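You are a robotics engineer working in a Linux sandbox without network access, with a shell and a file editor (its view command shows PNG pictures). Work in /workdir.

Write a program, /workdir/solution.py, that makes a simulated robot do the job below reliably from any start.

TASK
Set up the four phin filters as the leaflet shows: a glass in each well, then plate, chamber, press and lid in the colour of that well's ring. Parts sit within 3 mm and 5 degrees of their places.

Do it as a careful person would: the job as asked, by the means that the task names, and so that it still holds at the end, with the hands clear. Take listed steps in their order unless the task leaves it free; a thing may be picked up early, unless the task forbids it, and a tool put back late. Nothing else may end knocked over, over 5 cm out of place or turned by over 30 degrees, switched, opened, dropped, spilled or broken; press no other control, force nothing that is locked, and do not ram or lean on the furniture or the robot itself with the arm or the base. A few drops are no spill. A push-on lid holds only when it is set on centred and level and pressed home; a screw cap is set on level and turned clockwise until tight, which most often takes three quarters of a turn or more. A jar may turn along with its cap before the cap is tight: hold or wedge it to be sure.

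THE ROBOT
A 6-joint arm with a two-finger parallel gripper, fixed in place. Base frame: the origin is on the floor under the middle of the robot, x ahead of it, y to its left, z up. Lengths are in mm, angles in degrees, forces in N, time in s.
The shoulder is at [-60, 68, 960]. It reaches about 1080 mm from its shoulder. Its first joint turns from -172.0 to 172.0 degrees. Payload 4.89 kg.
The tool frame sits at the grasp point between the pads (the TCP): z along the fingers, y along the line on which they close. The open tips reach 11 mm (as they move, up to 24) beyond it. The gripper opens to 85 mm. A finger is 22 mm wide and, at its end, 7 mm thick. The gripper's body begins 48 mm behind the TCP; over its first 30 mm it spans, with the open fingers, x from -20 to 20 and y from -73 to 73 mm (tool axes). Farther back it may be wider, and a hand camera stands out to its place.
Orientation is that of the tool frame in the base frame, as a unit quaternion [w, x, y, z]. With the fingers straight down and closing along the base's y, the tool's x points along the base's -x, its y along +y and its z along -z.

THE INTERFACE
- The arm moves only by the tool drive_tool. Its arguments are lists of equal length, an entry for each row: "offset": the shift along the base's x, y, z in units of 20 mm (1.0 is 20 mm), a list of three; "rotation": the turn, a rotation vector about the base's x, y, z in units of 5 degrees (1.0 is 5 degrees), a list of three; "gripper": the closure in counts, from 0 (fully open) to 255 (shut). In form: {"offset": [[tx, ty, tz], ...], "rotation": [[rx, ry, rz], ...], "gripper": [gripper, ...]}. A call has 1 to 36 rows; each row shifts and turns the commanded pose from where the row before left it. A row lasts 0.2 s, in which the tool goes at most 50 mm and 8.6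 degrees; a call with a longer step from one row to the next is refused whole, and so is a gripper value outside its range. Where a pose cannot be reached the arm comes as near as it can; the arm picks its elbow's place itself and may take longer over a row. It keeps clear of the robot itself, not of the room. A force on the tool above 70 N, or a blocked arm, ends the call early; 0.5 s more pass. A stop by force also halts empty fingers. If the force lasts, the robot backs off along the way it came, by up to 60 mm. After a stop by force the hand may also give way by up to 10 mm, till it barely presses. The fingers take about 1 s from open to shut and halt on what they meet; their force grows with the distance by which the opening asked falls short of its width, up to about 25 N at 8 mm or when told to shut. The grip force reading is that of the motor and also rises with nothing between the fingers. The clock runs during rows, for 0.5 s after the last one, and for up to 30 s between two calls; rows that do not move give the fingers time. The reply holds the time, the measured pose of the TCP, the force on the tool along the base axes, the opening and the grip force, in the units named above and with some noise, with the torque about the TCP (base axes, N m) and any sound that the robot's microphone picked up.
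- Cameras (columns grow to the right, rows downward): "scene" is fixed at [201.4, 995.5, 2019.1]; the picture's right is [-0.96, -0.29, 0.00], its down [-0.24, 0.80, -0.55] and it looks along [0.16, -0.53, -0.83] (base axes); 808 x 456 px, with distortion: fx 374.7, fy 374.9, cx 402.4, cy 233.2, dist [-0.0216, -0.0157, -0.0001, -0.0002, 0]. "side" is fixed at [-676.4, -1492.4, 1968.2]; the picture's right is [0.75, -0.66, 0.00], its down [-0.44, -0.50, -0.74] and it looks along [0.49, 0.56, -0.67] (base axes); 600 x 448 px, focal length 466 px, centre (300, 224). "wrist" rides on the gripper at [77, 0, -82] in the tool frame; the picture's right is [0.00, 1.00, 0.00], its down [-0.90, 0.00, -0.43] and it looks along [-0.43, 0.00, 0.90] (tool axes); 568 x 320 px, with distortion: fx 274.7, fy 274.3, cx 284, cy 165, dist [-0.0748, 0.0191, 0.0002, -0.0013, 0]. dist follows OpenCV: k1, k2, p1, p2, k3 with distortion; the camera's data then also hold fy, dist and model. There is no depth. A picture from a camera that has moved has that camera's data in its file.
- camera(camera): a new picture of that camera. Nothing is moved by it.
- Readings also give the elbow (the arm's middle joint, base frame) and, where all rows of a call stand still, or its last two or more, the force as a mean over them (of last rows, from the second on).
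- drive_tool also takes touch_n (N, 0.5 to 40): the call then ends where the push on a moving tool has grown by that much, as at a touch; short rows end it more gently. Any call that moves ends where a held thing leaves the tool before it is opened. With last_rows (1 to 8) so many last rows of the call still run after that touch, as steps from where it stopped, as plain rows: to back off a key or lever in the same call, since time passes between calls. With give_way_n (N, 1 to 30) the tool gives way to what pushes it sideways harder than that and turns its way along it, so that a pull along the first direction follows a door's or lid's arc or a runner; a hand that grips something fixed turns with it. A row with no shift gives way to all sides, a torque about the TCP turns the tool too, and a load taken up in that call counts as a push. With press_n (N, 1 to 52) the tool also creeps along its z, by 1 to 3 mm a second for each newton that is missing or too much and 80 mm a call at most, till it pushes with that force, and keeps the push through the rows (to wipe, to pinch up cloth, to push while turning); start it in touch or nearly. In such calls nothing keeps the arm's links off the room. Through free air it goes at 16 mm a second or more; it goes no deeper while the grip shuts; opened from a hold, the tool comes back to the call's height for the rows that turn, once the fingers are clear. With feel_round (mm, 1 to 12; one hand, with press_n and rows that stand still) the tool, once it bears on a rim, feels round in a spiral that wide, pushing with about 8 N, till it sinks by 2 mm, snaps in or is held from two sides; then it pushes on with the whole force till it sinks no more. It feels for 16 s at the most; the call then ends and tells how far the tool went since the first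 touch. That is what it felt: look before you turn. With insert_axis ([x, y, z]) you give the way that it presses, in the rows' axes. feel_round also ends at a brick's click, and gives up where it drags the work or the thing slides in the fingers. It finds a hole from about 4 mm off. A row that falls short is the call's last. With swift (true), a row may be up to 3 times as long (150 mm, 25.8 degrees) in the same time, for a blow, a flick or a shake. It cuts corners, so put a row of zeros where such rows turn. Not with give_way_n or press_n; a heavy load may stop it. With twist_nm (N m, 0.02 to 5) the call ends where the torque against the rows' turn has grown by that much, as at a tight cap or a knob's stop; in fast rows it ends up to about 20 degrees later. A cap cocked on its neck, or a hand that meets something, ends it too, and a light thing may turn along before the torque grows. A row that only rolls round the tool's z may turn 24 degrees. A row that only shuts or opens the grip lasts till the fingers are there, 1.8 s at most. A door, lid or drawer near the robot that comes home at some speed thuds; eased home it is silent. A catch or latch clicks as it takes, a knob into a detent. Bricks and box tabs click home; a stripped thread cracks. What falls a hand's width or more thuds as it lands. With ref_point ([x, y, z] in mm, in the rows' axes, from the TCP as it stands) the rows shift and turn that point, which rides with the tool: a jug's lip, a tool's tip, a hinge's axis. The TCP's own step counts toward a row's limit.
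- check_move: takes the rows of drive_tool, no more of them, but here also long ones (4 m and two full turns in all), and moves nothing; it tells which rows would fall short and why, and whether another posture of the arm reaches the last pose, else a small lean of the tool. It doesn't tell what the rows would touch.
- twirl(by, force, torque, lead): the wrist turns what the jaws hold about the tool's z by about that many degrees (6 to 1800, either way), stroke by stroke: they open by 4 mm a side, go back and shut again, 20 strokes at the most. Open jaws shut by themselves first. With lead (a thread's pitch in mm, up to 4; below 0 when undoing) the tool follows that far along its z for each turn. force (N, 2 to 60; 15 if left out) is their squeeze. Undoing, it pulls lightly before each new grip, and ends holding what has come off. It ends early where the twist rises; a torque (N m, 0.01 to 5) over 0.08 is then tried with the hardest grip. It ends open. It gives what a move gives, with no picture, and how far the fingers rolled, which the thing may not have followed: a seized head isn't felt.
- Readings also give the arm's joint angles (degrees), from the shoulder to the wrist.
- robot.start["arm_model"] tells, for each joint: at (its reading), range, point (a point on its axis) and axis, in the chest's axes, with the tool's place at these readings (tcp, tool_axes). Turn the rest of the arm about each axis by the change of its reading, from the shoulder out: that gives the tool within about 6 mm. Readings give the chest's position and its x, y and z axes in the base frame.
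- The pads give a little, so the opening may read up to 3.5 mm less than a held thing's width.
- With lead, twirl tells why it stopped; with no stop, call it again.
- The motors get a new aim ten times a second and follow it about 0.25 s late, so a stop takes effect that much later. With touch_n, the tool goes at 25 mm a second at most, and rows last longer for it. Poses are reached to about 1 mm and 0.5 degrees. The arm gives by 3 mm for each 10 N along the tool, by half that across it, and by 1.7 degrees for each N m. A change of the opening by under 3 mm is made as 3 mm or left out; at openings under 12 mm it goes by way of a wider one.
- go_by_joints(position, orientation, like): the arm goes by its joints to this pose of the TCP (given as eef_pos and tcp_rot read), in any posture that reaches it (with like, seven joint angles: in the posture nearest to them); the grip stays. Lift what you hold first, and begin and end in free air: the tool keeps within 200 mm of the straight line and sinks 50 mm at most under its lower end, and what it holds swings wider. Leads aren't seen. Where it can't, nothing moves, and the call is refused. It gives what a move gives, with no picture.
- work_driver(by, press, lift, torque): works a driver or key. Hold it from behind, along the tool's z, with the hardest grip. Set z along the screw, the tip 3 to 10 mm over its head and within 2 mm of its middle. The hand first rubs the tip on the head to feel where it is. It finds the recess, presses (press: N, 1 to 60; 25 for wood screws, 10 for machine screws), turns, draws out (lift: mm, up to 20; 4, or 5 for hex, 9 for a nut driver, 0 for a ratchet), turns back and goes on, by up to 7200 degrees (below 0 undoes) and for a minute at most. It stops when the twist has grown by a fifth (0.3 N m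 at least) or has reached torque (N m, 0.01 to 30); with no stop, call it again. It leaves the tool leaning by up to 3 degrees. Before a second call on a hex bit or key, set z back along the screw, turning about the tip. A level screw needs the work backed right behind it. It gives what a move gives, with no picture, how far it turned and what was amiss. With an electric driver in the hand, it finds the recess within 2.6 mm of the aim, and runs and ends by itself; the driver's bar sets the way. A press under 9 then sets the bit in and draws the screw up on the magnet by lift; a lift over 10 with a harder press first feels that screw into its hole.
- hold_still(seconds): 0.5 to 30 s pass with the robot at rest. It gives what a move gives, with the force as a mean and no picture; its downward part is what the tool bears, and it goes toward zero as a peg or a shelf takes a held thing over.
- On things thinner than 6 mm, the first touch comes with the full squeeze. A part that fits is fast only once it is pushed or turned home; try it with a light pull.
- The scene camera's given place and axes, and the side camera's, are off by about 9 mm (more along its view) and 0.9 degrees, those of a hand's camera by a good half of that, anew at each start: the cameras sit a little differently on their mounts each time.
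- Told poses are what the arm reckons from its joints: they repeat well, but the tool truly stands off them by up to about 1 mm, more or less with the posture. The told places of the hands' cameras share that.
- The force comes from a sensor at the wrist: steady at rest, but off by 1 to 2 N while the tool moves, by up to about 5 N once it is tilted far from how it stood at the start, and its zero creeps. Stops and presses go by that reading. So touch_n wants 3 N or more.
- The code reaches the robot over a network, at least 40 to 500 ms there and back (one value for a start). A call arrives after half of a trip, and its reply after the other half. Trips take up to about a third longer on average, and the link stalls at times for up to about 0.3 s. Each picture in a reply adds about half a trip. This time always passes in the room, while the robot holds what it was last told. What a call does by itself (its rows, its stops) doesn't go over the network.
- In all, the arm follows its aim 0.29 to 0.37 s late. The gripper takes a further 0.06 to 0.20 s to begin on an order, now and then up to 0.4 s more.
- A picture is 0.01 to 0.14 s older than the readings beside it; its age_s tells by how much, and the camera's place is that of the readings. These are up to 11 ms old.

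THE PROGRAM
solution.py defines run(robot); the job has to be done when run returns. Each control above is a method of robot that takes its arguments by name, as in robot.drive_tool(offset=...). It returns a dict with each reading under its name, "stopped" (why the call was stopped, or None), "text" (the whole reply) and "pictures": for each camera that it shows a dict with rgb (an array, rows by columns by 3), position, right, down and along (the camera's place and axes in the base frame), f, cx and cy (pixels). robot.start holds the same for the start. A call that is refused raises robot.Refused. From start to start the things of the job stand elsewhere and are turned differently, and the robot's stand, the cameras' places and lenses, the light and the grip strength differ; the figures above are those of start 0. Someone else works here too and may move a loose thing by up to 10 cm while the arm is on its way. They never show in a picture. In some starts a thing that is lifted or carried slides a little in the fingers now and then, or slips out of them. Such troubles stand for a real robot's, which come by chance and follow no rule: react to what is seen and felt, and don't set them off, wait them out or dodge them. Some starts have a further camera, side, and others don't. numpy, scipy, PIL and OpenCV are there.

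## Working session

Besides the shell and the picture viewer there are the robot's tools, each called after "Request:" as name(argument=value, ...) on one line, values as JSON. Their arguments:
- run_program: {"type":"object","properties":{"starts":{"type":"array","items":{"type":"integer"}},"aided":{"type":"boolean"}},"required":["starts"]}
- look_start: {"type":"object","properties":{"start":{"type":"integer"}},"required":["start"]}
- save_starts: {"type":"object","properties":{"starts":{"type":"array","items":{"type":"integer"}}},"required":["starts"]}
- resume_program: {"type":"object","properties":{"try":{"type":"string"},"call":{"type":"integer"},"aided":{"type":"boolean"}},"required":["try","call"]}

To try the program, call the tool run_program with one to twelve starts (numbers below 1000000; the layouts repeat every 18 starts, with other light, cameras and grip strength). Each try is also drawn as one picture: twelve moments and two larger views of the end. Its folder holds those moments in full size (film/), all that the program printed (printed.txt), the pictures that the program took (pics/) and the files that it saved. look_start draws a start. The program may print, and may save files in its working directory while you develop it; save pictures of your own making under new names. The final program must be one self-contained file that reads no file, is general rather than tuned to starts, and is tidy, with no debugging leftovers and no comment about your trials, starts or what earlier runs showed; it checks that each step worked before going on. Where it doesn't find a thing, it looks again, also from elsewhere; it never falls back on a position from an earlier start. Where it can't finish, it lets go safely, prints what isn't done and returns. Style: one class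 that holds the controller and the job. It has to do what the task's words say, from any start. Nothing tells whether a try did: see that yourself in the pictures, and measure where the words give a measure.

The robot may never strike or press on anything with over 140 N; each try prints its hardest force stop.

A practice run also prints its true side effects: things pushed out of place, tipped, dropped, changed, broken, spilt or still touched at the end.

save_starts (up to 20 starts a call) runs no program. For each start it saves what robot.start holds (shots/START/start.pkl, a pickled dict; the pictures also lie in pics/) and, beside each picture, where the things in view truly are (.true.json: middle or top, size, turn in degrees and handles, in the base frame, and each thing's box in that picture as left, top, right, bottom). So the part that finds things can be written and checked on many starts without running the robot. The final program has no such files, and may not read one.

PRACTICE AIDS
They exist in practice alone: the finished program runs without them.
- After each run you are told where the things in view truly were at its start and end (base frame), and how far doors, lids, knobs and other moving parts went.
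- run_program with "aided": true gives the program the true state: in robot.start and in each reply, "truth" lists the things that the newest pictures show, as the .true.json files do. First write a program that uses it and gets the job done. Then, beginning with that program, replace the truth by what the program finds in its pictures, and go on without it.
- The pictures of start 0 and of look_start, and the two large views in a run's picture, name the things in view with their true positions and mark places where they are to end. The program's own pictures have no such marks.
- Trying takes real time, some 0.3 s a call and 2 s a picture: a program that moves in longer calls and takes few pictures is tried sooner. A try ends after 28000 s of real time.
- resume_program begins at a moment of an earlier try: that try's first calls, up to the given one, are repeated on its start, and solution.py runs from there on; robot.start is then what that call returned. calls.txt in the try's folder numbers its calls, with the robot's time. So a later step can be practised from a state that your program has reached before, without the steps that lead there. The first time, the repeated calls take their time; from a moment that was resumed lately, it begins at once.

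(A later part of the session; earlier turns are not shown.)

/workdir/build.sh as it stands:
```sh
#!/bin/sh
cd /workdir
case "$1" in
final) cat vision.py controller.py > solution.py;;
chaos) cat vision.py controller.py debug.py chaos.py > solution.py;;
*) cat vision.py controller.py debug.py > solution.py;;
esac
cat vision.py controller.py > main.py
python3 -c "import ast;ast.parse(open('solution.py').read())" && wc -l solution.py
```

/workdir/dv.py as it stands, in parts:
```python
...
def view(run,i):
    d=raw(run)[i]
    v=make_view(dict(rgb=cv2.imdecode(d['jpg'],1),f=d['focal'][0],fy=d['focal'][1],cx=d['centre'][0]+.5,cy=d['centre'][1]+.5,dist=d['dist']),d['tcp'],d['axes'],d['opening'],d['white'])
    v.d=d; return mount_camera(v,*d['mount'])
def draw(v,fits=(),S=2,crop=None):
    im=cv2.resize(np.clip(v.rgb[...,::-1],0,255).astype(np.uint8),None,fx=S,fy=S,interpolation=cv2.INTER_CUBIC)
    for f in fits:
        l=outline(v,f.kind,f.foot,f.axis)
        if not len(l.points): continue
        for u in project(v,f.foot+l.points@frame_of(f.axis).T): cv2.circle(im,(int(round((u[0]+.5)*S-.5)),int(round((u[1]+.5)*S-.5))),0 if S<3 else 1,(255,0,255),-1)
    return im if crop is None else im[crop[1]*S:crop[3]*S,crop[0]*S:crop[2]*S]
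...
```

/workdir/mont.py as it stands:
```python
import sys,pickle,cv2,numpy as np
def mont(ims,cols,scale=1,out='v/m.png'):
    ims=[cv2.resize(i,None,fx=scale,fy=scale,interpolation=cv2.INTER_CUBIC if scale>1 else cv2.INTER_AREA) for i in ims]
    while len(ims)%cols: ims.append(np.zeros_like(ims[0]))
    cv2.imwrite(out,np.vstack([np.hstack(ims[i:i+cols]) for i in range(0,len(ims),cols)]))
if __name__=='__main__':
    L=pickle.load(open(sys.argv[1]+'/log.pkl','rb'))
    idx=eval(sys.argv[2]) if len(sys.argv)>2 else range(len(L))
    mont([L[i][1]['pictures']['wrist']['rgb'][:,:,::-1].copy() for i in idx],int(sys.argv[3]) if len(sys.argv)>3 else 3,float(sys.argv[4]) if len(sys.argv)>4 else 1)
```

```bash
cd /workdir && for s in 2301 5304 6305 8307; do echo "== $s"; grep -B2 -A14 "between the fingers" runs/020_start$s/log.txt | grep -v "loose\|layer" | cut -c1-170 | head -9; done; cat > t29.py <<'EOF'
from dv import *
ims=[]
for s,i in ((2301,56),(5304,52),(6305,50),(8307,87)):
    for k in (i-1,i):
        im=draw(view('020_start%d'%s,k),S=1); cv2.putText(im,'%d %d'%(s,k),(5,20),0,.7,(255,255,255),2); ims.append(im)
mont(ims,4,.7)
EOF
python3 t29.py
```

```text
== 2301
 453.0 p55 scan 1.5s 12 re-ch(514,185)0.99 go-ch(586,238)0.99 bl-li(438,231)0.97 go-li(443,132)0.95 gr-ch(509,283)0.92 bl-ch(520,87)0.91
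 462.7 p56 at re-ch(514,185)0.99 [-2.1 -0.  -0. ] d [-1.  5. -0.] sc 0.07 w 68.4 gap 20
 462.7 p56 TROUBLE pick ('red',) RuntimeError("it wasn't between the fingers")
 462.7 p56 == install ('red',) False [2, 2, 2, 2]
 498.7 p64 == recover ('red', 2) True [2, 2, 2, 2]
 505.1 p65 scan 1.2s 12 go-ch(586,237)0.99 gr-ch(509,283)0.92
 519.4 p66 at go-ch(586,237)0.99 [-4.3  0.  -0. ] d [-0.5  0.2  0.2] sc 0.87 w 50.9 gap 22
 524.0 p67 held gold chamber [ 0.1  0.1 51.8] tilt [-0.  -0.1] sc 0.89 0.89 0.89 w 50.9 moved 0.2 0.2 
== 5304
 435.0 p51 scan 1.7s 15 re-li(487,794)0.94 gr-pl(565,748)0.89 bl-pr(491,695)0.86 go-pr(640,700)0.86 go-pl(714,652)0.83 gr-pr(636,800)0.83
 444.3 p52 at gr-pl(565,748)0.89 [ 4. -0.  0.] d [ 3.8 -4.1  0. ] sc 0.07 w 73.3 gap 15
 444.3 p52 TROUBLE pick ('green',) RuntimeError("it wasn't between the fingers")
 444.3 p52 == install ('green',) False [1, 1, 1, 2]
 479.0 p60 == recover ('green', 1) True [1, 1, 1, 2]
 484.6 p61 scan 1.4s 15 go-pr(639,701)0.86 go-pl(714,652)0.83 gr-pr(636,800)0.83 re-pl(710,753)0.69
 498.5 p62 at go-pl(714,652)0.83 [-14.9  -5.   -0. ] d [0.1 0.  0.2] sc 0.73 w 56.0 gap 18
 502.4 p63 held gold plate [ 1.8 -0.1 31.5] tilt [-4.7  0.3] sc 0.70 0.72 0.72 w 56.0 moved 0.2 0.3 
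== 6305
 425.5 p49 scan 1.1s 13 re-li(460,755)0.95 bl-pr(449,656)0.90 gr-pl(530,698)0.89 go-pr(597,639)0.88 gr-pr(608,739)0.84
 435.3 p50 at gr-pl(530,698)0.89 [ 4. -0.  0.] d [-1.1  0.5 -0. ] sc 0.13 w 72.8 gap 14
 435.3 p50 TROUBLE pick ('green',) RuntimeError("it wasn't between the fingers")
 435.3 p50 == install ('green',) False [2, 2, 1, 2]
 476.4 p58 == recover ('green', 1) True [2, 2, 1, 2]
 483.2 p59 scan 1.3s 13 re-li(460,755)0.95 go-pr(597,639)0.88 re-pr(586,539)0.87 gr-pr(608,739)0.84 gr-pl(510,641)0.79
 488.9 p60 scan 1.3s 13 re-li(460,755)0.95 bl-pr(449,656)0.90 go-pr(597,639)0.88 re-pr(586,539)0.87 gr-pr(608,739)0.84 gr-pl(511,642)0.83
 504.6 p61 at gr-pl(511,642)0.83 [-14.9   0.   -0. ] d [ 0.1 -0.1  0.4] sc 0.74 w 54.8 gap 13
 509.1 p62 held green plate [-0.3 -0.1 31. ] tilt [0.4 0.3] sc 0.69 0.71 0.71 w 54.8 moved 0.2 0.6 
== 8307
 727.3 p86 scan 0.6s 6 re-li(447,862)0.88 bl-pr(437,763)0.80
 736.6 p87 at bl-pr(437,763)0.80 [-3.7 -0.  -0. ] d [-4.3  4.1  0. ] sc 0.09 w 30.0 gap 59
 736.6 p87 TROUBLE pick ('blue',) RuntimeError("it wasn't between the fingers")
 736.6 p87 == install ('blue',) False [4, 4, 3, 3]
 778.7 p96 == recover ('blue', 3) True [4, 4, 3, 3]
 785.1 p97 scan 0.4s 6 re-li(446,861)0.88 gr-pr(594,846)0.77
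 798.5 p98 at gr-pr(594,846)0.77 [  2.3 -22.   -0. ] d [ 0.  -0.2 -0.3] sc 0.74 w 12.9 gap 58
 814.8 p98 lower miss -1.3 side [0.3 0.4] at [568.  646.5 793.6  11.6 -21.9   0. ] w 12.9
```

View /workdir/v/m.png

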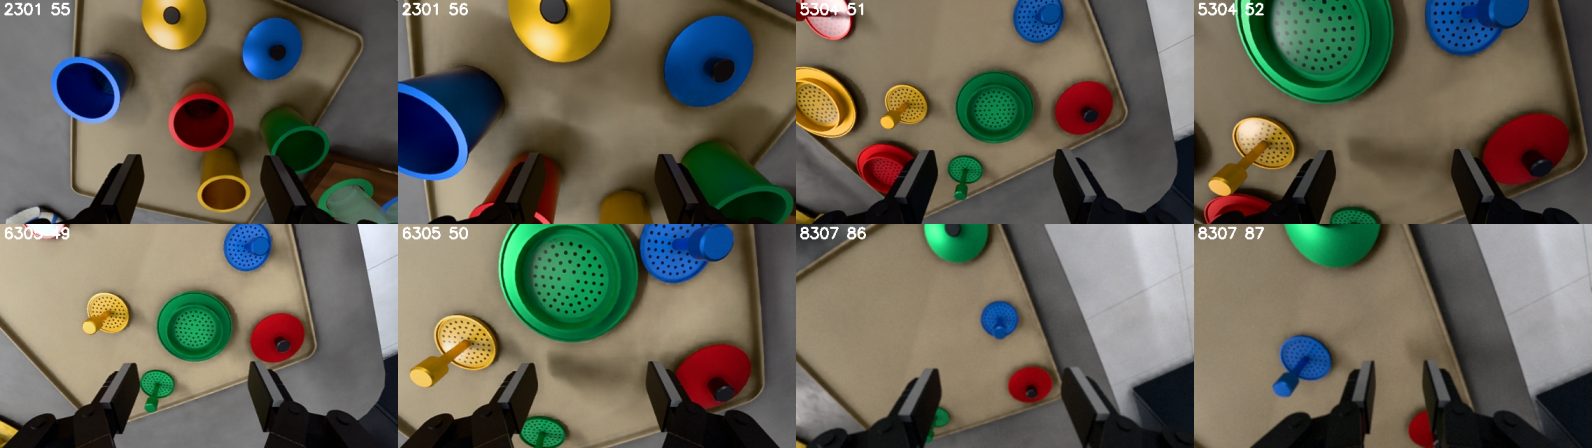

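```bash
cd /workdir && ./build.sh final && cmp solution.py final_018.py && echo identical && grep -n "^import\|^from\|^class\|print(" solution.py
```

```text
1251 solution.py
identical
6:from collections import Counter, namedtuple
7:from functools import lru_cache
8:from itertools import combinations, product
9:from types import SimpleNamespace as Record
11:import cv2
12:import numpy as np
13:from scipy.optimize import least_squares
14:from scipy.spatial import KDTree
15:from scipy.spatial.transform import Rotation
554:class PhinSetter:
1245:                print(f"Not done: {', '.join(ORDER[layer:])} of the {colour} filter.")
1247:            print(f"The last trouble: {self.trouble}.")
```

Request:
run_program(starts=[54000,61002,72003,81005,90008,144010,216011,360012,450013,540014,720016,900017])

```text
start 54000: the program ran to its end; ended at 1231 s after 583 calls; force stops 0; side effects: none; picture: runs/021_start54000/film.png
truly, at the start (base frame, mm): phin carrier middle [516.0, 514.0, 743.0], turned 100.0 degrees; phin glass middle [618.0, 327.0, 772.0], turned -88.0 degrees; red phin plate middle [610.0, 844.0, 743.0], turned -90.0 degrees; red phin chamber middle [474.0, 224.0, 761.0], turned -88.0 degrees; red phin press middle [536.0, 695.0, 755.0], turned -90.0 degrees; red phin lid middle [389.0, 893.0, 746.0], turned -90.0 degrees; phin glass middle [622.0, 229.0, 772.0], turned -88.0 degrees; gold phin plate middle [609.0, 744.0, 743.0], turned -90.0 degrees; gold phin chamber middle [546.0, 275.0, 761.0], turned -88.0 degrees; gold phin press middle [537.0, 795.0, 755.0], turned -90.0 degrees; gold phin lid middle [402.0, 172.0, 746.0], turned -88.0 degrees; phin glass middle [625.0, 131.0, 772.0], turned -88.0 degrees; blue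 phin plate middle [463.0, 745.0, 743.0], turned -90.0 degrees; blue phin chamber middle [477.0, 126.0, 761.0], turned -88.0 degrees; blue phin press middle [389.0, 795.0, 755.0], turned -90.0 degrees; blue phin lid middle [398.0, 270.0, 746.0], turned -88.0 degrees
truly, at the end (base frame, mm): phin carrier middle [516.0, 514.0, 743.0], turned 100.0 degrees; phin glass middle [456.0, 555.0, 780.0], turned -76.0 degrees; red phin plate middle [475.0, 453.0, 819.0], turned -106.0 degrees; red phin chamber middle [475.0, 453.0, 846.0], turned -71.0 degrees; red phin press middle [475.0, 453.0, 843.0], turned -81.0 degrees; red phin lid middle [474.0, 453.0, 879.0], turned -113.0 degrees; phin glass middle [558.0, 574.0, 780.0], turned -69.0 degrees; gold phin plate middle [456.0, 555.0, 819.0], turned -86.0 degrees; gold phin chamber middle [455.0, 555.0, 846.0], turned -65.0 degrees; gold phin press middle [455.0, 554.0, 843.0], turned -95.0 degrees; gold phin lid middle [456.0, 555.0, 879.0], turned -53.0 degrees; phin glass middle [577.0, 471.0, 780.0], turned -55.0 degrees; blue phin plate middle [577.0, 472.0, 819.0], turned -107.0 degrees; blue phin chamber middle [577.0, 471.0, 846.0], turned -66.0 degrees; blue phin press middle [577.0, 471.0, 843.0], turned -118.0 degrees; blue phin lid middle [577.0, 471.0, 879.0], turned -86.0 degrees

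start 61002: the program ran to its end; ended at 1050 s after 494 calls; force stops 0; side effects: none; picture: runs/021_start61002/film.png
truly, at the start (base frame, mm): phin carrier middle [516.0, 514.0, 743.0], turned 100.0 degrees; phin glass middle [618.0, 327.0, 772.0], turned -88.0 degrees; red phin plate middle [610.0, 844.0, 743.0], turned -90.0 degrees; red phin chamber middle [474.0, 224.0, 761.0], turned -88.0 degrees; red phin press middle [536.0, 695.0, 755.0], turned -90.0 degrees; red phin lid middle [389.0, 893.0, 746.0], turned -90.0 degrees; phin glass middle [622.0, 229.0, 772.0], turned -88.0 degrees; gold phin plate middle [609.0, 744.0, 743.0], turned -90.0 degrees; gold phin chamber middle [546.0, 275.0, 761.0], turned -88.0 degrees; gold phin press middle [537.0, 795.0, 755.0], turned -90.0 degrees; gold phin lid middle [402.0, 172.0, 746.0], turned -88.0 degrees; phin glass middle [625.0, 131.0, 772.0], turned -88.0 degrees; blue phin plate middle [463.0, 745.0, 743.0], turned -90.0 degrees; blue phin chamber middle [477.0, 126.0, 761.0], turned -88.0 degrees; blue phin press middle [389.0, 795.0, 755.0], turned -90.0 degrees; blue phin lid middle [398.0, 270.0, 746.0], turned -88.0 degrees
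truly, at the end (base frame, mm): phin carrier middle [516.0, 514.0, 743.0], turned 100.0 degrees; phin glass middle [457.0, 555.0, 780.0], turned -73.0 degrees; red phin plate middle [474.0, 453.0, 819.0], turned -104.0 degrees; red phin chamber middle [475.0, 453.0, 846.0], turned -71.0 degrees; red phin press middle [475.0, 453.0, 843.0], turned -73.0 degrees; red phin lid middle [475.0, 453.0, 879.0], turned -113.0 degrees; phin glass middle [558.0, 574.0, 780.0], turned -69.0 degrees; gold phin plate middle [455.0, 555.0, 819.0], turned -85.0 degrees; gold phin chamber middle [456.0, 555.0, 846.0], turned -64.0 degrees; gold phin press middle [456.0, 555.0, 843.0], turned -95.0 degrees; gold phin lid middle [455.0, 555.0, 879.0], turned -64.0 degrees; phin glass middle [475.0, 453.0, 780.0], turned -51.0 degrees; blue phin plate middle [576.0, 472.0, 819.0], turned -109.0 degrees; blue phin chamber middle [577.0, 472.0, 846.0], turned -66.0 degrees; blue phin press middle [576.0, 471.0, 843.0], turned -118.0 degrees; blue phin lid middle [576.0, 471.0, 879.0], turned -86.0 degrees

start 72003: the program ran to its end; ended at 944 s after 497 calls; force stops 0; side effects: none; picture: runs/021_start72003/film.png
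truly, at the start (base frame, mm): phin carrier middle [531.0, 466.0, 743.0], turned -93.0 degrees; phin glass middle [618.0, 270.0, 772.0], turned -89.0 degrees; red phin plate middle [630.0, 786.0, 743.0], turned -96.0 degrees; red phin chamber middle [473.0, 169.0, 761.0], turned -89.0 degrees; red phin press middle [543.0, 643.0, 755.0], turned -96.0 degrees; red phin lid middle [415.0, 855.0, 746.0], turned -96.0 degrees; phin glass middle [621.0, 172.0, 772.0], turned -89.0 degrees; gold phin plate middle [620.0, 686.0, 743.0], turned -96.0 degrees; gold phin chamber middle [545.0, 219.0, 761.0], turned -89.0 degrees; gold phin press middle [552.0, 743.0, 755.0], turned -96.0 degrees; gold phin lid middle [400.0, 118.0, 746.0], turned -89.0 degrees; phin glass middle [623.0, 74.0, 772.0], turned -89.0 degrees; blue phin plate middle [475.0, 700.0, 743.0], turned -96.0 degrees; blue phin chamber middle [475.0, 71.0, 761.0], turned -89.0 degrees; blue phin press middle [405.0, 757.0, 755.0], turned -96.0 degrees; blue phin lid middle [397.0, 216.0, 746.0], turned -89.0 degrees
truly, at the end (base frame, mm): phin carrier middle [531.0, 466.0, 743.0], turned -93.0 degrees; phin glass middle [482.0, 520.0, 780.0], turned -77.0 degrees; red phin plate middle [585.0, 515.0, 819.0], turned -111.0 degrees; red phin chamber middle [586.0, 515.0, 846.0], turned -64.0 degrees; red phin press middle [586.0, 516.0, 843.0], turned -71.0 degrees; red phin lid middle [585.0, 515.0, 879.0], turned -121.0 degrees; phin glass middle [585.0, 515.0, 780.0], turned -74.0 degrees; gold phin plate middle [581.0, 411.0, 819.0], turned -108.0 degrees; gold phin chamber middle [580.0, 410.0, 846.0], turned -70.0 degrees; gold phin press middle [580.0, 410.0, 843.0], turned -118.0 degrees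; gold phin lid middle [580.0, 410.0, 879.0], turned -70.0 degrees; phin glass middle [580.0, 411.0, 780.0], turned -61.0 degrees; blue phin plate middle [482.0, 520.0, 819.0], turned -105.0 degrees; blue phin chamber middle [482.0, 520.0, 846.0], turned -48.0 degrees; blue phin press middle [482.0, 520.0, 843.0], turned -114.0 degrees; blue phin lid middle [482.0, 520.0, 879.0], turned -67.0 degrees

start 81005: the program ran to its end; ended at 900 s after 478 calls; force stops 0; side effects: none; picture: runs/021_start81005/film.png
truly, at the start (base frame, mm): phin carrier middle [559.0, 362.0, 743.0], turned 88.0 degrees; phin glass middle [675.0, 176.0, 772.0], turned -93.0 degrees; red phin plate middle [675.0, 680.0, 743.0], turned -97.0 degrees; red phin chamber middle [522.0, 86.0, 761.0], turned -93.0 degrees; red phin press middle [585.0, 540.0, 755.0], turned -97.0 degrees; red phin lid middle [461.0, 753.0, 746.0], turned -97.0 degrees; phin glass middle [670.0, 78.0, 772.0], turned -93.0 degrees; gold phin plate middle [663.0, 581.0, 743.0], turned -97.0 degrees; gold phin chamber middle [599.0, 131.0, 761.0], turned -93.0 degrees; gold phin press middle [597.0, 639.0, 755.0], turned -97.0 degrees; gold phin lid middle [446.0, 41.0, 746.0], turned -93.0 degrees; phin glass middle [665.0, -20.0, 772.0], turned -93.0 degrees; blue phin plate middle [518.0, 598.0, 743.0], turned -97.0 degrees; blue phin chamber middle [517.0, -12.0, 761.0], turned -93.0 degrees; blue phin press middle [450.0, 656.0, 755.0], turned -97.0 degrees; blue phin lid middle [451.0, 139.0, 746.0], turned -93.0 degrees
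truly, at the end (base frame, mm): phin carrier middle [559.0, 362.0, 743.0], turned 88.0 degrees; phin glass middle [507.0, 416.0, 780.0], turned -80.0 degrees; red phin plate middle [505.0, 312.0, 819.0], turned -108.0 degrees; red phin chamber middle [505.0, 312.0, 846.0], turned -68.0 degrees; red phin press middle [505.0, 312.0, 843.0], turned -81.0 degrees; red phin lid middle [505.0, 312.0, 879.0], turned -122.0 degrees; phin glass middle [611.0, 413.0, 780.0], turned -91.0 degrees; gold phin plate middle [508.0, 416.0, 819.0], turned -94.0 degrees; gold phin chamber middle [508.0, 416.0, 846.0], turned -61.0 degrees; gold phin press middle [508.0, 416.0, 843.0], turned -103.0 degrees; gold phin lid middle [508.0, 415.0, 879.0], turned -61.0 degrees; phin glass middle [609.0, 308.0, 780.0], turned -63.0 degrees; blue phin plate middle [609.0, 308.0, 819.0], turned -117.0 degrees; blue phin chamber middle [609.0, 308.0, 846.0], turned -64.0 degrees; blue phin press middle [609.0, 308.0, 843.0], turned -128.0 degrees; blue phin lid middle [608.0, 308.0, 879.0], turned -79.0 degrees

start 90008: the program ran to its end; ended at 1043 s after 494 calls; force stops 0; side effects: none; picture: runs/021_start90008/film.png
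truly, at the start (base frame, mm): phin carrier middle [540.0, 510.0, 743.0], turned 7.0 degrees; phin glass middle [617.0, 328.0, 772.0], turned -90.0 degrees; red phin plate middle [618.0, 833.0, 743.0], turned -95.0 degrees; red phin chamber middle [469.0, 230.0, 761.0], turned -90.0 degrees; red phin press middle [533.0, 689.0, 755.0], turned -95.0 degrees; red phin lid middle [401.0, 898.0, 746.0], turned -95.0 degrees; phin glass middle [617.0, 230.0, 772.0], turned -90.0 degrees; gold phin plate middle [610.0, 733.0, 743.0], turned -95.0 degrees; gold phin chamber middle [543.0, 279.0, 761.0], turned -90.0 degrees; gold phin press middle [541.0, 789.0, 755.0], turned -95.0 degrees; gold phin lid middle [395.0, 181.0, 746.0], turned -90.0 degrees; phin glass middle [617.0, 132.0, 772.0], turned -90.0 degrees; blue phin plate middle [465.0, 744.0, 743.0], turned -95.0 degrees; blue phin chamber middle [469.0, 132.0, 761.0], turned -90.0 degrees; blue phin press middle [394.0, 800.0, 755.0], turned -95.0 degrees; blue phin lid middle [395.0, 279.0, 746.0], turned -90.0 degrees
truly, at the end (base frame, mm): phin carrier middle [540.0, 510.0, 743.0], turned 7.0 degrees; phin glass middle [482.0, 554.0, 780.0], turned -77.0 degrees; red phin plate middle [482.0, 555.0, 819.0], turned -102.0 degrees; red phin chamber middle [482.0, 555.0, 846.0], turned -67.0 degrees; red phin press middle [482.0, 555.0, 843.0], turned -73.0 degrees; red phin lid middle [482.0, 555.0, 879.0], turned -131.0 degrees; phin glass middle [585.0, 568.0, 780.0], turned -73.0 degrees; gold phin plate middle [585.0, 568.0, 819.0], turned -97.0 degrees; gold phin chamber middle [585.0, 568.0, 846.0], turned -73.0 degrees; gold phin press middle [585.0, 567.0, 843.0], turned -108.0 degrees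; gold phin lid middle [585.0, 568.0, 879.0], turned -73.0 degrees; phin glass middle [495.0, 451.0, 780.0], turned -55.0 degrees; blue phin plate middle [495.0, 452.0, 819.0], turned -109.0 degrees; blue phin chamber middle [495.0, 451.0, 846.0], turned -64.0 degrees; blue phin press middle [495.0, 451.0, 843.0], turned -119.0 degrees; blue phin lid middle [494.0, 451.0, 879.0], turned -85.0 degrees

start 144010: the program ran to its end; ended at 2226 s after 945 calls; force stops 0; side effects: none; picture: runs/021_start144010/film.png
truly, at the start (base frame, mm): phin carrier middle [507.0, 421.0, 743.0], turned -86.0 degrees; phin glass middle [605.0, 228.0, 772.0], turned -93.0 degrees; red phin plate middle [595.0, 754.0, 743.0], turned -86.0 degrees; red phin chamber middle [452.0, 139.0, 761.0], turned -93.0 degrees; red phin press middle [531.0, 600.0, 755.0], turned -86.0 degrees; red phin lid middle [371.0, 788.0, 746.0], turned -86.0 degrees; phin glass middle [599.0, 130.0, 772.0], turned -93.0 degrees; gold phin plate middle [601.0, 654.0, 743.0], turned -86.0 degrees; gold phin chamber middle [528.0, 183.0, 761.0], turned -93.0 degrees; gold phin press middle [525.0, 700.0, 755.0], turned -86.0 degrees; gold phin lid middle [375.0, 94.0, 746.0], turned -93.0 degrees; phin glass middle [594.0, 32.0, 772.0], turned -93.0 degrees; blue phin plate middle [455.0, 645.0, 743.0], turned -86.0 degrees; blue phin chamber middle [446.0, 41.0, 761.0], turned -93.0 degrees; blue phin press middle [377.0, 690.0, 755.0], turned -86.0 degrees; blue phin lid middle [381.0, 192.0, 746.0], turned -93.0 degrees
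truly, at the end (base frame, mm): phin carrier middle [507.0, 421.0, 743.0], turned -86.0 degrees; phin glass middle [451.0, 469.0, 780.0], turned -75.0 degrees; red phin plate middle [555.0, 477.0, 819.0], turned -92.0 degrees; red phin chamber middle [555.0, 477.0, 846.0], turned -69.0 degrees; red phin press middle [619.0, 692.0, 747.0], turned 12.0 degrees; red phin lid middle [371.0, 788.0, 746.0], turned -86.0 degrees; phin glass middle [555.0, 476.0, 780.0], turned -80.0 degrees; gold phin plate middle [562.0, 373.0, 819.0], turned -99.0 degrees; gold phin chamber middle [562.0, 373.0, 846.0], turned -76.0 degrees; gold phin press middle [562.0, 374.0, 843.0], turned -110.0 degrees; gold phin lid middle [562.0, 372.0, 879.0], turned -76.0 degrees; phin glass middle [458.0, 365.0, 780.0], turned -52.0 degrees; blue phin plate middle [451.0, 469.0, 819.0], turned -97.0 degrees; blue phin chamber middle [451.0, 469.0, 846.0], turned -53.0 degrees; blue phin press middle [452.0, 470.0, 843.0], turned -107.0 degrees; blue phin lid middle [452.0, 469.0, 879.0], turned -73.0 degrees
Not done: press, lid of the red filter.
The last trouble: it wasn't found.

start 216011: the program ran to its end; ended at 1109 s after 520 calls; force stops 0; side effects: none; picture: runs/021_start216011/film.png
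truly, at the start (base frame, mm): phin carrier middle [650.0, 399.0, 743.0], turned -88.0 degrees; phin glass middle [695.0, 229.0, 772.0], turned -88.0 degrees; red phin plate middle [704.0, 752.0, 743.0], turned -87.0 degrees; red phin chamber middle [551.0, 125.0, 761.0], turned -88.0 degrees; red phin press middle [639.0, 599.0, 755.0], turned -87.0 degrees; red phin lid middle [481.0, 789.0, 746.0], turned -87.0 degrees; phin glass middle [699.0, 131.0, 772.0], turned -88.0 degrees; gold phin plate middle [709.0, 652.0, 743.0], turned -87.0 degrees; gold phin chamber middle [623.0, 177.0, 761.0], turned -88.0 degrees; gold phin press middle [634.0, 699.0, 755.0], turned -87.0 degrees; gold phin lid middle [479.0, 73.0, 746.0], turned -88.0 degrees; phin glass middle [703.0, 33.0, 772.0], turned -88.0 degrees; blue phin plate middle [563.0, 645.0, 743.0], turned -87.0 degrees; blue phin chamber middle [555.0, 27.0, 761.0], turned -88.0 degrees; blue phin press middle [486.0, 692.0, 755.0], turned -87.0 degrees; blue phin lid middle [475.0, 171.0, 746.0], turned -88.0 degrees
truly, at the end (base frame, mm): phin carrier middle [650.0, 399.0, 743.0], turned -88.0 degrees; phin glass middle [596.0, 450.0, 780.0], turned -108.0 degrees; red phin plate middle [699.0, 453.0, 819.0], turned -102.0 degrees; red phin chamber middle [700.0, 453.0, 846.0], turned -62.0 degrees; red phin press middle [699.0, 453.0, 843.0], turned -92.0 degrees; red phin lid middle [699.0, 453.0, 879.0], turned -112.0 degrees; phin glass middle [599.0, 346.0, 780.0], turned -80.0 degrees; gold phin plate middle [704.0, 349.0, 819.0], turned -108.0 degrees; gold phin chamber middle [704.0, 349.0, 846.0], turned -79.0 degrees; gold phin press middle [704.0, 349.0, 843.0], turned -110.0 degrees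; gold phin lid middle [703.0, 349.0, 879.0], turned -69.0 degrees; phin glass middle [699.0, 453.0, 780.0], turned -52.0 degrees; blue phin plate middle [596.0, 449.0, 819.0], turned -97.0 degrees; blue phin chamber middle [595.0, 450.0, 846.0], turned -47.0 degrees; blue phin press middle [595.0, 449.0, 843.0], turned -107.0 degrees; blue phin lid middle [595.0, 449.0, 879.0], turned -68.0 degrees

start 360012: the program ran to its end; ended at 1227 s after 533 calls; force stops 0; side effects: none; picture: runs/021_start360012/film.png
truly, at the start (base frame, mm): phin carrier middle [603.0, 419.0, 743.0], turned -7.0 degrees; phin glass middle [719.0, 235.0, 772.0], turned -92.0 degrees; red phin plate middle [711.0, 752.0, 743.0], turned -88.0 degrees; red phin chamber middle [567.0, 143.0, 761.0], turned -92.0 degrees; red phin press middle [642.0, 600.0, 755.0], turned -88.0 degrees; red phin lid middle [488.0, 793.0, 746.0], turned -88.0 degrees; phin glass middle [715.0, 137.0, 772.0], turned -92.0 degrees; gold phin plate middle [714.0, 652.0, 743.0], turned -88.0 degrees; gold phin chamber middle [643.0, 189.0, 761.0], turned -92.0 degrees; gold phin press middle [639.0, 700.0, 755.0], turned -88.0 degrees; gold phin lid middle [492.0, 96.0, 746.0], turned -92.0 degrees; phin glass middle [712.0, 39.0, 772.0], turned -92.0 degrees; blue phin plate middle [568.0, 648.0, 743.0], turned -88.0 degrees; blue phin chamber middle [564.0, 45.0, 761.0], turned -92.0 degrees; blue phin press middle [491.0, 695.0, 755.0], turned -88.0 degrees; blue phin lid middle [495.0, 194.0, 746.0], turned -92.0 degrees
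truly, at the end (base frame, mm): phin carrier middle [603.0, 419.0, 743.0], turned -7.0 degrees; phin glass middle [557.0, 477.0, 780.0], turned -78.0 degrees; red phin plate middle [557.0, 477.0, 819.0], turned -104.0 degrees; red phin chamber middle [558.0, 477.0, 846.0], turned -68.0 degrees; red phin press middle [558.0, 477.0, 843.0], turned -92.0 degrees; red phin lid middle [557.0, 476.0, 879.0], turned -97.0 degrees; phin glass middle [660.0, 464.0, 780.0], turned -84.0 degrees; gold phin plate middle [661.0, 465.0, 819.0], turned -95.0 degrees; gold phin chamber middle [661.0, 465.0, 846.0], turned -74.0 degrees; gold phin press middle [661.0, 465.0, 843.0], turned -100.0 degrees; gold phin lid middle [660.0, 464.0, 879.0], turned -67.0 degrees; phin glass middle [648.0, 362.0, 780.0], turned -67.0 degrees; blue phin plate middle [546.0, 373.0, 819.0], turned -128.0 degrees; blue phin chamber middle [545.0, 373.0, 846.0], turned -54.0 degrees; blue phin press middle [545.0, 373.0, 843.0], turned -106.0 degrees; blue phin lid middle [545.0, 373.0, 879.0], turned -74.0 degrees

start 450013: the program ran to its end; ended at 994 s after 538 calls; force stops 0; side effects: none; picture: runs/021_start450013/film.png
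truly, at the start (base frame, mm): phin carrier middle [686.0, 366.0, 743.0], turned -172.0 degrees; phin glass middle [767.0, 178.0, 772.0], turned -90.0 degrees; red phin plate middle [758.0, 692.0, 743.0], turned -90.0 degrees; red phin chamber middle [619.0, 54.0, 761.0], turned 179.0 degrees; red phin press middle [685.0, 542.0, 755.0], turned -90.0 degrees; red phin lid middle [537.0, 740.0, 746.0], turned -90.0 degrees; phin glass middle [767.0, 80.0, 772.0], turned -90.0 degrees; gold phin plate middle [758.0, 592.0, 743.0], turned -90.0 degrees; gold phin chamber middle [693.0, 129.0, 761.0], turned -90.0 degrees; gold phin press middle [685.0, 642.0, 755.0], turned -90.0 degrees; gold phin lid middle [545.0, 31.0, 746.0], turned -90.0 degrees; phin glass middle [767.0, -18.0, 772.0], turned -90.0 degrees; blue phin plate middle [612.0, 592.0, 743.0], turned -90.0 degrees; blue phin chamber middle [619.0, -18.0, 761.0], turned -90.0 degrees; blue phin press middle [537.0, 642.0, 755.0], turned -90.0 degrees; blue phin lid middle [545.0, 129.0, 746.0], turned -90.0 degrees
truly, at the end (base frame, mm): phin carrier middle [686.0, 366.0, 743.0], turned -172.0 degrees; phin glass middle [627.0, 409.0, 780.0], turned -84.0 degrees; red phin plate middle [745.0, 321.0, 819.0], turned -126.0 degrees; red phin chamber middle [745.0, 321.0, 846.0], turned -166.0 degrees; red phin press middle [745.0, 321.0, 843.0], turned -85.0 degrees; red phin lid middle [745.0, 321.0, 879.0], turned -130.0 degrees; phin glass middle [730.0, 424.0, 780.0], turned -88.0 degrees; gold phin plate middle [643.0, 306.0, 819.0], turned -103.0 degrees; gold phin chamber middle [642.0, 306.0, 846.0], turned -73.0 degrees; gold phin press middle [641.0, 306.0, 843.0], turned -112.0 degrees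; gold phin lid middle [642.0, 306.0, 879.0], turned -63.0 degrees; phin glass middle [642.0, 306.0, 780.0], turned -62.0 degrees; blue phin plate middle [731.0, 424.0, 819.0], turned -107.0 degrees; blue phin chamber middle [730.0, 424.0, 846.0], turned -7.0 degrees; blue phin press middle [730.0, 424.0, 843.0], turned -107.0 degrees; blue phin lid middle [730.0, 424.0, 879.0], turned -68.0 degrees

start 540014: the program ran to its end; ended at 1057 s after 495 calls; force stops 0; side effects: none; picture: runs/021_start540014/film.png
truly, at the start (base frame, mm): phin carrier middle [589.0, 464.0, 743.0], turned -101.0 degrees; phin glass middle [667.0, 278.0, 772.0], turned -90.0 degrees; red phin plate middle [664.0, 798.0, 743.0], turned -93.0 degrees; red phin chamber middle [519.0, 180.0, 761.0], turned -90.0 degrees; red phin press middle [584.0, 652.0, 755.0], turned -93.0 degrees; red phin lid middle [445.0, 857.0, 746.0], turned -93.0 degrees; phin glass middle [667.0, 180.0, 772.0], turned -90.0 degrees; gold phin plate middle [659.0, 699.0, 743.0], turned -93.0 degrees; gold phin chamber middle [593.0, 229.0, 761.0], turned -90.0 degrees; gold phin press middle [588.0, 752.0, 755.0], turned -93.0 degrees; gold phin lid middle [445.0, 131.0, 746.0], turned -90.0 degrees; phin glass middle [667.0, 82.0, 772.0], turned -90.0 degrees; blue phin plate middle [513.0, 706.0, 743.0], turned -93.0 degrees; blue phin chamber middle [519.0, 82.0, 761.0], turned -90.0 degrees; blue phin press middle [441.0, 759.0, 755.0], turned -93.0 degrees; blue phin lid middle [445.0, 229.0, 746.0], turned -90.0 degrees
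truly, at the end (base frame, mm): phin carrier middle [589.0, 464.0, 743.0], turned -101.0 degrees; phin glass middle [547.0, 525.0, 780.0], turned -74.0 degrees; red phin plate middle [650.0, 506.0, 819.0], turned -114.0 degrees; red phin chamber middle [650.0, 506.0, 846.0], turned -70.0 degrees; red phin press middle [650.0, 506.0, 843.0], turned -82.0 degrees; red phin lid middle [649.0, 505.0, 879.0], turned -122.0 degrees; phin glass middle [650.0, 505.0, 780.0], turned -79.0 degrees; gold phin plate middle [631.0, 403.0, 819.0], turned -107.0 degrees; gold phin chamber middle [630.0, 403.0, 846.0], turned -75.0 degrees; gold phin press middle [630.0, 403.0, 843.0], turned -108.0 degrees; gold phin lid middle [629.0, 403.0, 879.0], turned -74.0 degrees; phin glass middle [630.0, 403.0, 780.0], turned -65.0 degrees; blue phin plate middle [547.0, 524.0, 819.0], turned -106.0 degrees; blue phin chamber middle [547.0, 525.0, 846.0], turned -52.0 degrees; blue phin press middle [547.0, 524.0, 843.0], turned -105.0 degrees; blue phin lid middle [547.0, 525.0, 879.0], turned -73.0 degrees

start 720016: the program ran to its end; ended at 1133 s after 498 calls; force stops 0; side effects: none; picture: runs/021_start720016/film.png
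truly, at the start (base frame, mm): phin carrier middle [632.0, 406.0, 743.0], turned -84.0 degrees; phin glass middle [650.0, 230.0, 772.0], turned -88.0 degrees; red phin plate middle [648.0, 748.0, 743.0], turned -87.0 degrees; red phin chamber middle [506.0, 127.0, 761.0], turned -88.0 degrees; red phin press middle [583.0, 595.0, 755.0], turned -87.0 degrees; red phin lid middle [425.0, 785.0, 746.0], turned -87.0 degrees; phin glass middle [654.0, 132.0, 772.0], turned -88.0 degrees; gold phin plate middle [653.0, 648.0, 743.0], turned -87.0 degrees; gold phin chamber middle [577.0, 157.0, 761.0], turned -16.0 degrees; gold phin press middle [578.0, 694.0, 755.0], turned -87.0 degrees; gold phin lid middle [433.0, 75.0, 746.0], turned -88.0 degrees; phin glass middle [657.0, 34.0, 772.0], turned -88.0 degrees; blue phin plate middle [507.0, 641.0, 743.0], turned -87.0 degrees; blue phin chamber middle [509.0, 29.0, 761.0], turned -88.0 degrees; blue phin press middle [430.0, 687.0, 755.0], turned -87.0 degrees; blue phin lid middle [430.0, 173.0, 746.0], turned -88.0 degrees
truly, at the end (base frame, mm): phin carrier middle [632.0, 406.0, 743.0], turned -84.0 degrees; phin glass middle [575.0, 452.0, 780.0], turned -109.0 degrees; red phin plate middle [679.0, 463.0, 819.0], turned -100.0 degrees; red phin chamber middle [679.0, 463.0, 846.0], turned -72.0 degrees; red phin press middle [679.0, 463.0, 843.0], turned -90.0 degrees; red phin lid middle [678.0, 463.0, 879.0], turned -120.0 degrees; phin glass middle [679.0, 463.0, 780.0], turned -82.0 degrees; gold phin plate middle [690.0, 359.0, 819.0], turned -107.0 degrees; gold phin chamber middle [689.0, 359.0, 846.0], turned -6.0 degrees; gold phin press middle [689.0, 358.0, 843.0], turned -108.0 degrees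; gold phin lid middle [689.0, 359.0, 879.0], turned -70.0 degrees; phin glass middle [586.0, 349.0, 780.0], turned -55.0 degrees; blue phin plate middle [575.0, 453.0, 819.0], turned -106.0 degrees; blue phin chamber middle [576.0, 453.0, 846.0], turned -47.0 degrees; blue phin press middle [576.0, 452.0, 843.0], turned -106.0 degrees; blue phin lid middle [575.0, 453.0, 879.0], turned -77.0 degrees

start 900017: the program ran to its end; ended at 1019 s after 498 calls; force stops 0; side effects: none; picture: runs/021_start900017/film.png
truly, at the start (base frame, mm): phin carrier middle [689.0, 434.0, 743.0], turned -92.0 degrees; phin glass middle [692.0, 237.0, 772.0], turned -87.0 degrees; red phin plate middle [711.0, 749.0, 743.0], turned -90.0 degrees; red phin chamber middle [549.0, 132.0, 761.0], turned -87.0 degrees; red phin press middle [637.0, 600.0, 755.0], turned -90.0 degrees; red phin lid middle [490.0, 799.0, 746.0], turned -90.0 degrees; phin glass middle [696.0, 139.0, 772.0], turned -87.0 degrees; gold phin plate middle [710.0, 649.0, 743.0], turned -90.0 degrees; gold phin chamber middle [620.0, 185.0, 761.0], turned -87.0 degrees; gold phin press middle [638.0, 700.0, 755.0], turned -90.0 degrees; gold phin lid middle [477.0, 80.0, 746.0], turned -87.0 degrees; phin glass middle [701.0, 41.0, 772.0], turned -87.0 degrees; blue phin plate middle [564.0, 650.0, 743.0], turned -90.0 degrees; blue phin chamber middle [553.0, 34.0, 761.0], turned -87.0 degrees; blue phin press middle [490.0, 701.0, 755.0], turned -90.0 degrees; blue phin lid middle [472.0, 178.0, 746.0], turned -87.0 degrees
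truly, at the end (base frame, mm): phin carrier middle [689.0, 434.0, 743.0], turned -92.0 degrees; phin glass middle [638.0, 487.0, 780.0], turned -88.0 degrees; red phin plate middle [743.0, 484.0, 819.0], turned -105.0 degrees; red phin chamber middle [742.0, 484.0, 846.0], turned -72.0 degrees; red phin press middle [742.0, 484.0, 843.0], turned -56.0 degrees; red phin lid middle [742.0, 484.0, 879.0], turned -115.0 degrees; phin glass middle [743.0, 484.0, 780.0], turned -62.0 degrees; gold phin plate middle [739.0, 380.0, 819.0], turned -102.0 degrees; gold phin chamber middle [740.0, 380.0, 846.0], turned -79.0 degrees; gold phin press middle [740.0, 380.0, 843.0], turned -111.0 degrees; gold phin lid middle [739.0, 379.0, 879.0], turned -68.0 degrees; phin glass middle [634.0, 383.0, 780.0], turned -53.0 degrees; blue phin plate middle [638.0, 487.0, 819.0], turned -100.0 degrees; blue phin chamber middle [638.0, 486.0, 846.0], turned -47.0 degrees; blue phin press middle [638.0, 485.0, 843.0], turned -110.0 degrees; blue phin lid middle [637.0, 486.0, 879.0], turned -68.0 degrees
```

```bash
cd /workdir && awk '{ if ($4=="camera") {n++; printf "[p%d %s] ", n, $2} else printf "%s ", $2 } END{print ""}' runs/021_start144010/calls.txt | fold -w 200 | sed -n 12,24p; cat > t30.py <<'EOF'
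import glob,cv2,sys,json,numpy as np
from mont import mont
def pics(run): return sorted(glob.glob(f'runs/{run}/pics/*_wrist.png'),key=lambda f:int(f.split('/')[-1].split('_')[0]))
if __name__=='__main__':
    P=pics(sys.argv[1]); ims=[]
    for i in eval(sys.argv[2]):
        im=cv2.imread(P[i]); s=float(sys.argv[4]); cv2.putText(im,str(i),(5,int(16/s)),0,.55/s,(255,255,255),int(1.5/s)); ims.append(im)
    print(len(P)); mont(ims,int(sys.argv[3]),float(sys.argv[4]))
EOF
python3 t30.py 021_start144010 "range(72,112)" 8 .36
```

```text
13.7 615.3 616.5 620.4 [p77 620.5] 622.6 625.0 630.7 [p78 630.8] 633.5 636.9 [p79 637.1] 639.0 641.3 642.5 645.0 646.4 649.0 [p80 649.2] 650.4 654.0 [p81 654.1] 656.6 658.3 659.5 663.3 [p82 663.4] 664
.9 667.3 672.4 [p83 672.5] 675.2 676.6 [p84 676.7] 678.4 683.6 684.8 687.2 689.0 691.7 [p85 691.8] 693.0 696.7 [p86 697.0] 699.5 702.1 706.0 709.8 [p87 709.9] 711.4 713.8 715.7 716.7 718.3 720.5 723.8
 [p88 723.9] 727.8 [p89 727.9] 732.1 [p90 732.2] 738.1 [p91 738.2] 739.5 740.5 748.2 [p92 748.3] 753.4 [p93 753.5] 758.6 [p94 758.8] 764.2 [p95 764.3] 774.9 775.9 780.7 785.3 [p96 785.4] 790.3 [p97 79
0.4] 795.5 [p98 795.6] 800.6 [p99 800.8] 815.9 [p100 816.0] 819.9 [p101 820.0] 823.4 [p102 823.5] 829.7 [p103 829.8] 833.7 [p104 833.9] 837.4 [p105 837.5] 841.8 [p106 841.9] 845.5 [p107 845.6] 849.7 [
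p108 849.8] 853.6 [p109 853.7] 857.7 [p110 857.9] 861.8 [p111 861.9] 865.7 [p112 865.8] 874.4 [p113 874.5] 878.3 [p114 878.4] 882.3 [p115 882.5] 886.2 [p116 886.3] 890.4 [p117 890.5] 894.4 [p118 894.5
] 898.6 [p119 898.7] 901.2 902.2 905.6 [p120 905.7] 910.8 [p121 911.0] 916.1 [p122 916.3] 921.3 [p123 921.4] 931.5 932.5 937.6 942.4 [p124 942.5] 947.2 [p125 947.3] 952.3 [p126 952.4] 957.5 [p127 957.
6] 968.1 969.1 974.6 979.8 [p128 980.0] 985.1 [p129 985.2] 990.3 [p130 990.4] 995.8 [p131 995.9] 1006.7 1007.7 1015.5 [p132 1015.6] 1020.6 [p133 1020.7] 1025.5 [p134 1025.6] 1030.8 [p135 1030.9] 1039.
6 1040.6 1045.2 1049.9 [p136 1050.0] 1055.0 [p137 1055.1] 1060.1 [p138 1060.2] 1065.3 [p139 1065.4] 1073.1 1074.1 1082.1 [p140 1082.2] 1087.0 [p141 1087.1] 1091.9 [p142 1092.0] 1097.0 [p143 1097.1] 11
05.8 1106.8 1113.0 1118.8 [p144 1118.9] 1123.9 [p145 1124.0] 1128.9 [p146 1129.1] 1134.1 [p147 1134.2] 1142.7 1143.7 1151.8 [p148 1151.9] 1156.9 [p149 1157.0] 1161.9 [p150 1162.0] 1167.1 [p151 1167.2]
 1169.9 1170.9 1176.1 1181.1 [p152 1181.2] 1186.0 [p153 1186.1] 1190.7 [p154 1190.8] 1195.7 [p155 1195.9] 1198.4 1199.4 1204.2 1208.8 [p156 1208.9] 1213.6 [p157 1213.8] 1218.5 [p158 1218.6] 1223.5 [p1
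59 1223.6] 1226.2 1227.3 1232.3 [p160 1232.5] 1236.2 [p161 1236.3] 1240.5 [p162 1240.6] 1246.5 [p163 1246.6] 1247.9 1248.9 1256.5 [p164 1256.7] 1261.5 [p165 1261.7] 1266.5 [p166 1266.6] 1271.7 [p167 1
271.8] 1280.5 1281.5 1286.2 1290.8 [p168 1290.9] 1295.7 [p169 1295.8] 1300.6 [p170 1300.7] 1305.7 [p171 1305.8] 1319.7 [p172 1319.8] 1323.7 [p173 1323.8] 1327.1 [p174 1327.2] 1333.3 [p175 1333.5] 1337
.7 [p176 1337.8] 1341.3 [p177 1341.4] 1345.7 [p178 1345.8] 1349.5 [p179 1349.6] 1353.4 [p180 1353.5] 1357.3 [p181 1357.4] 1361.2 [p182 1361.4] 1365.5 [p183 1365.5] 1369.3 [p184 1369.5] 1377.9 [p185 13
309
```

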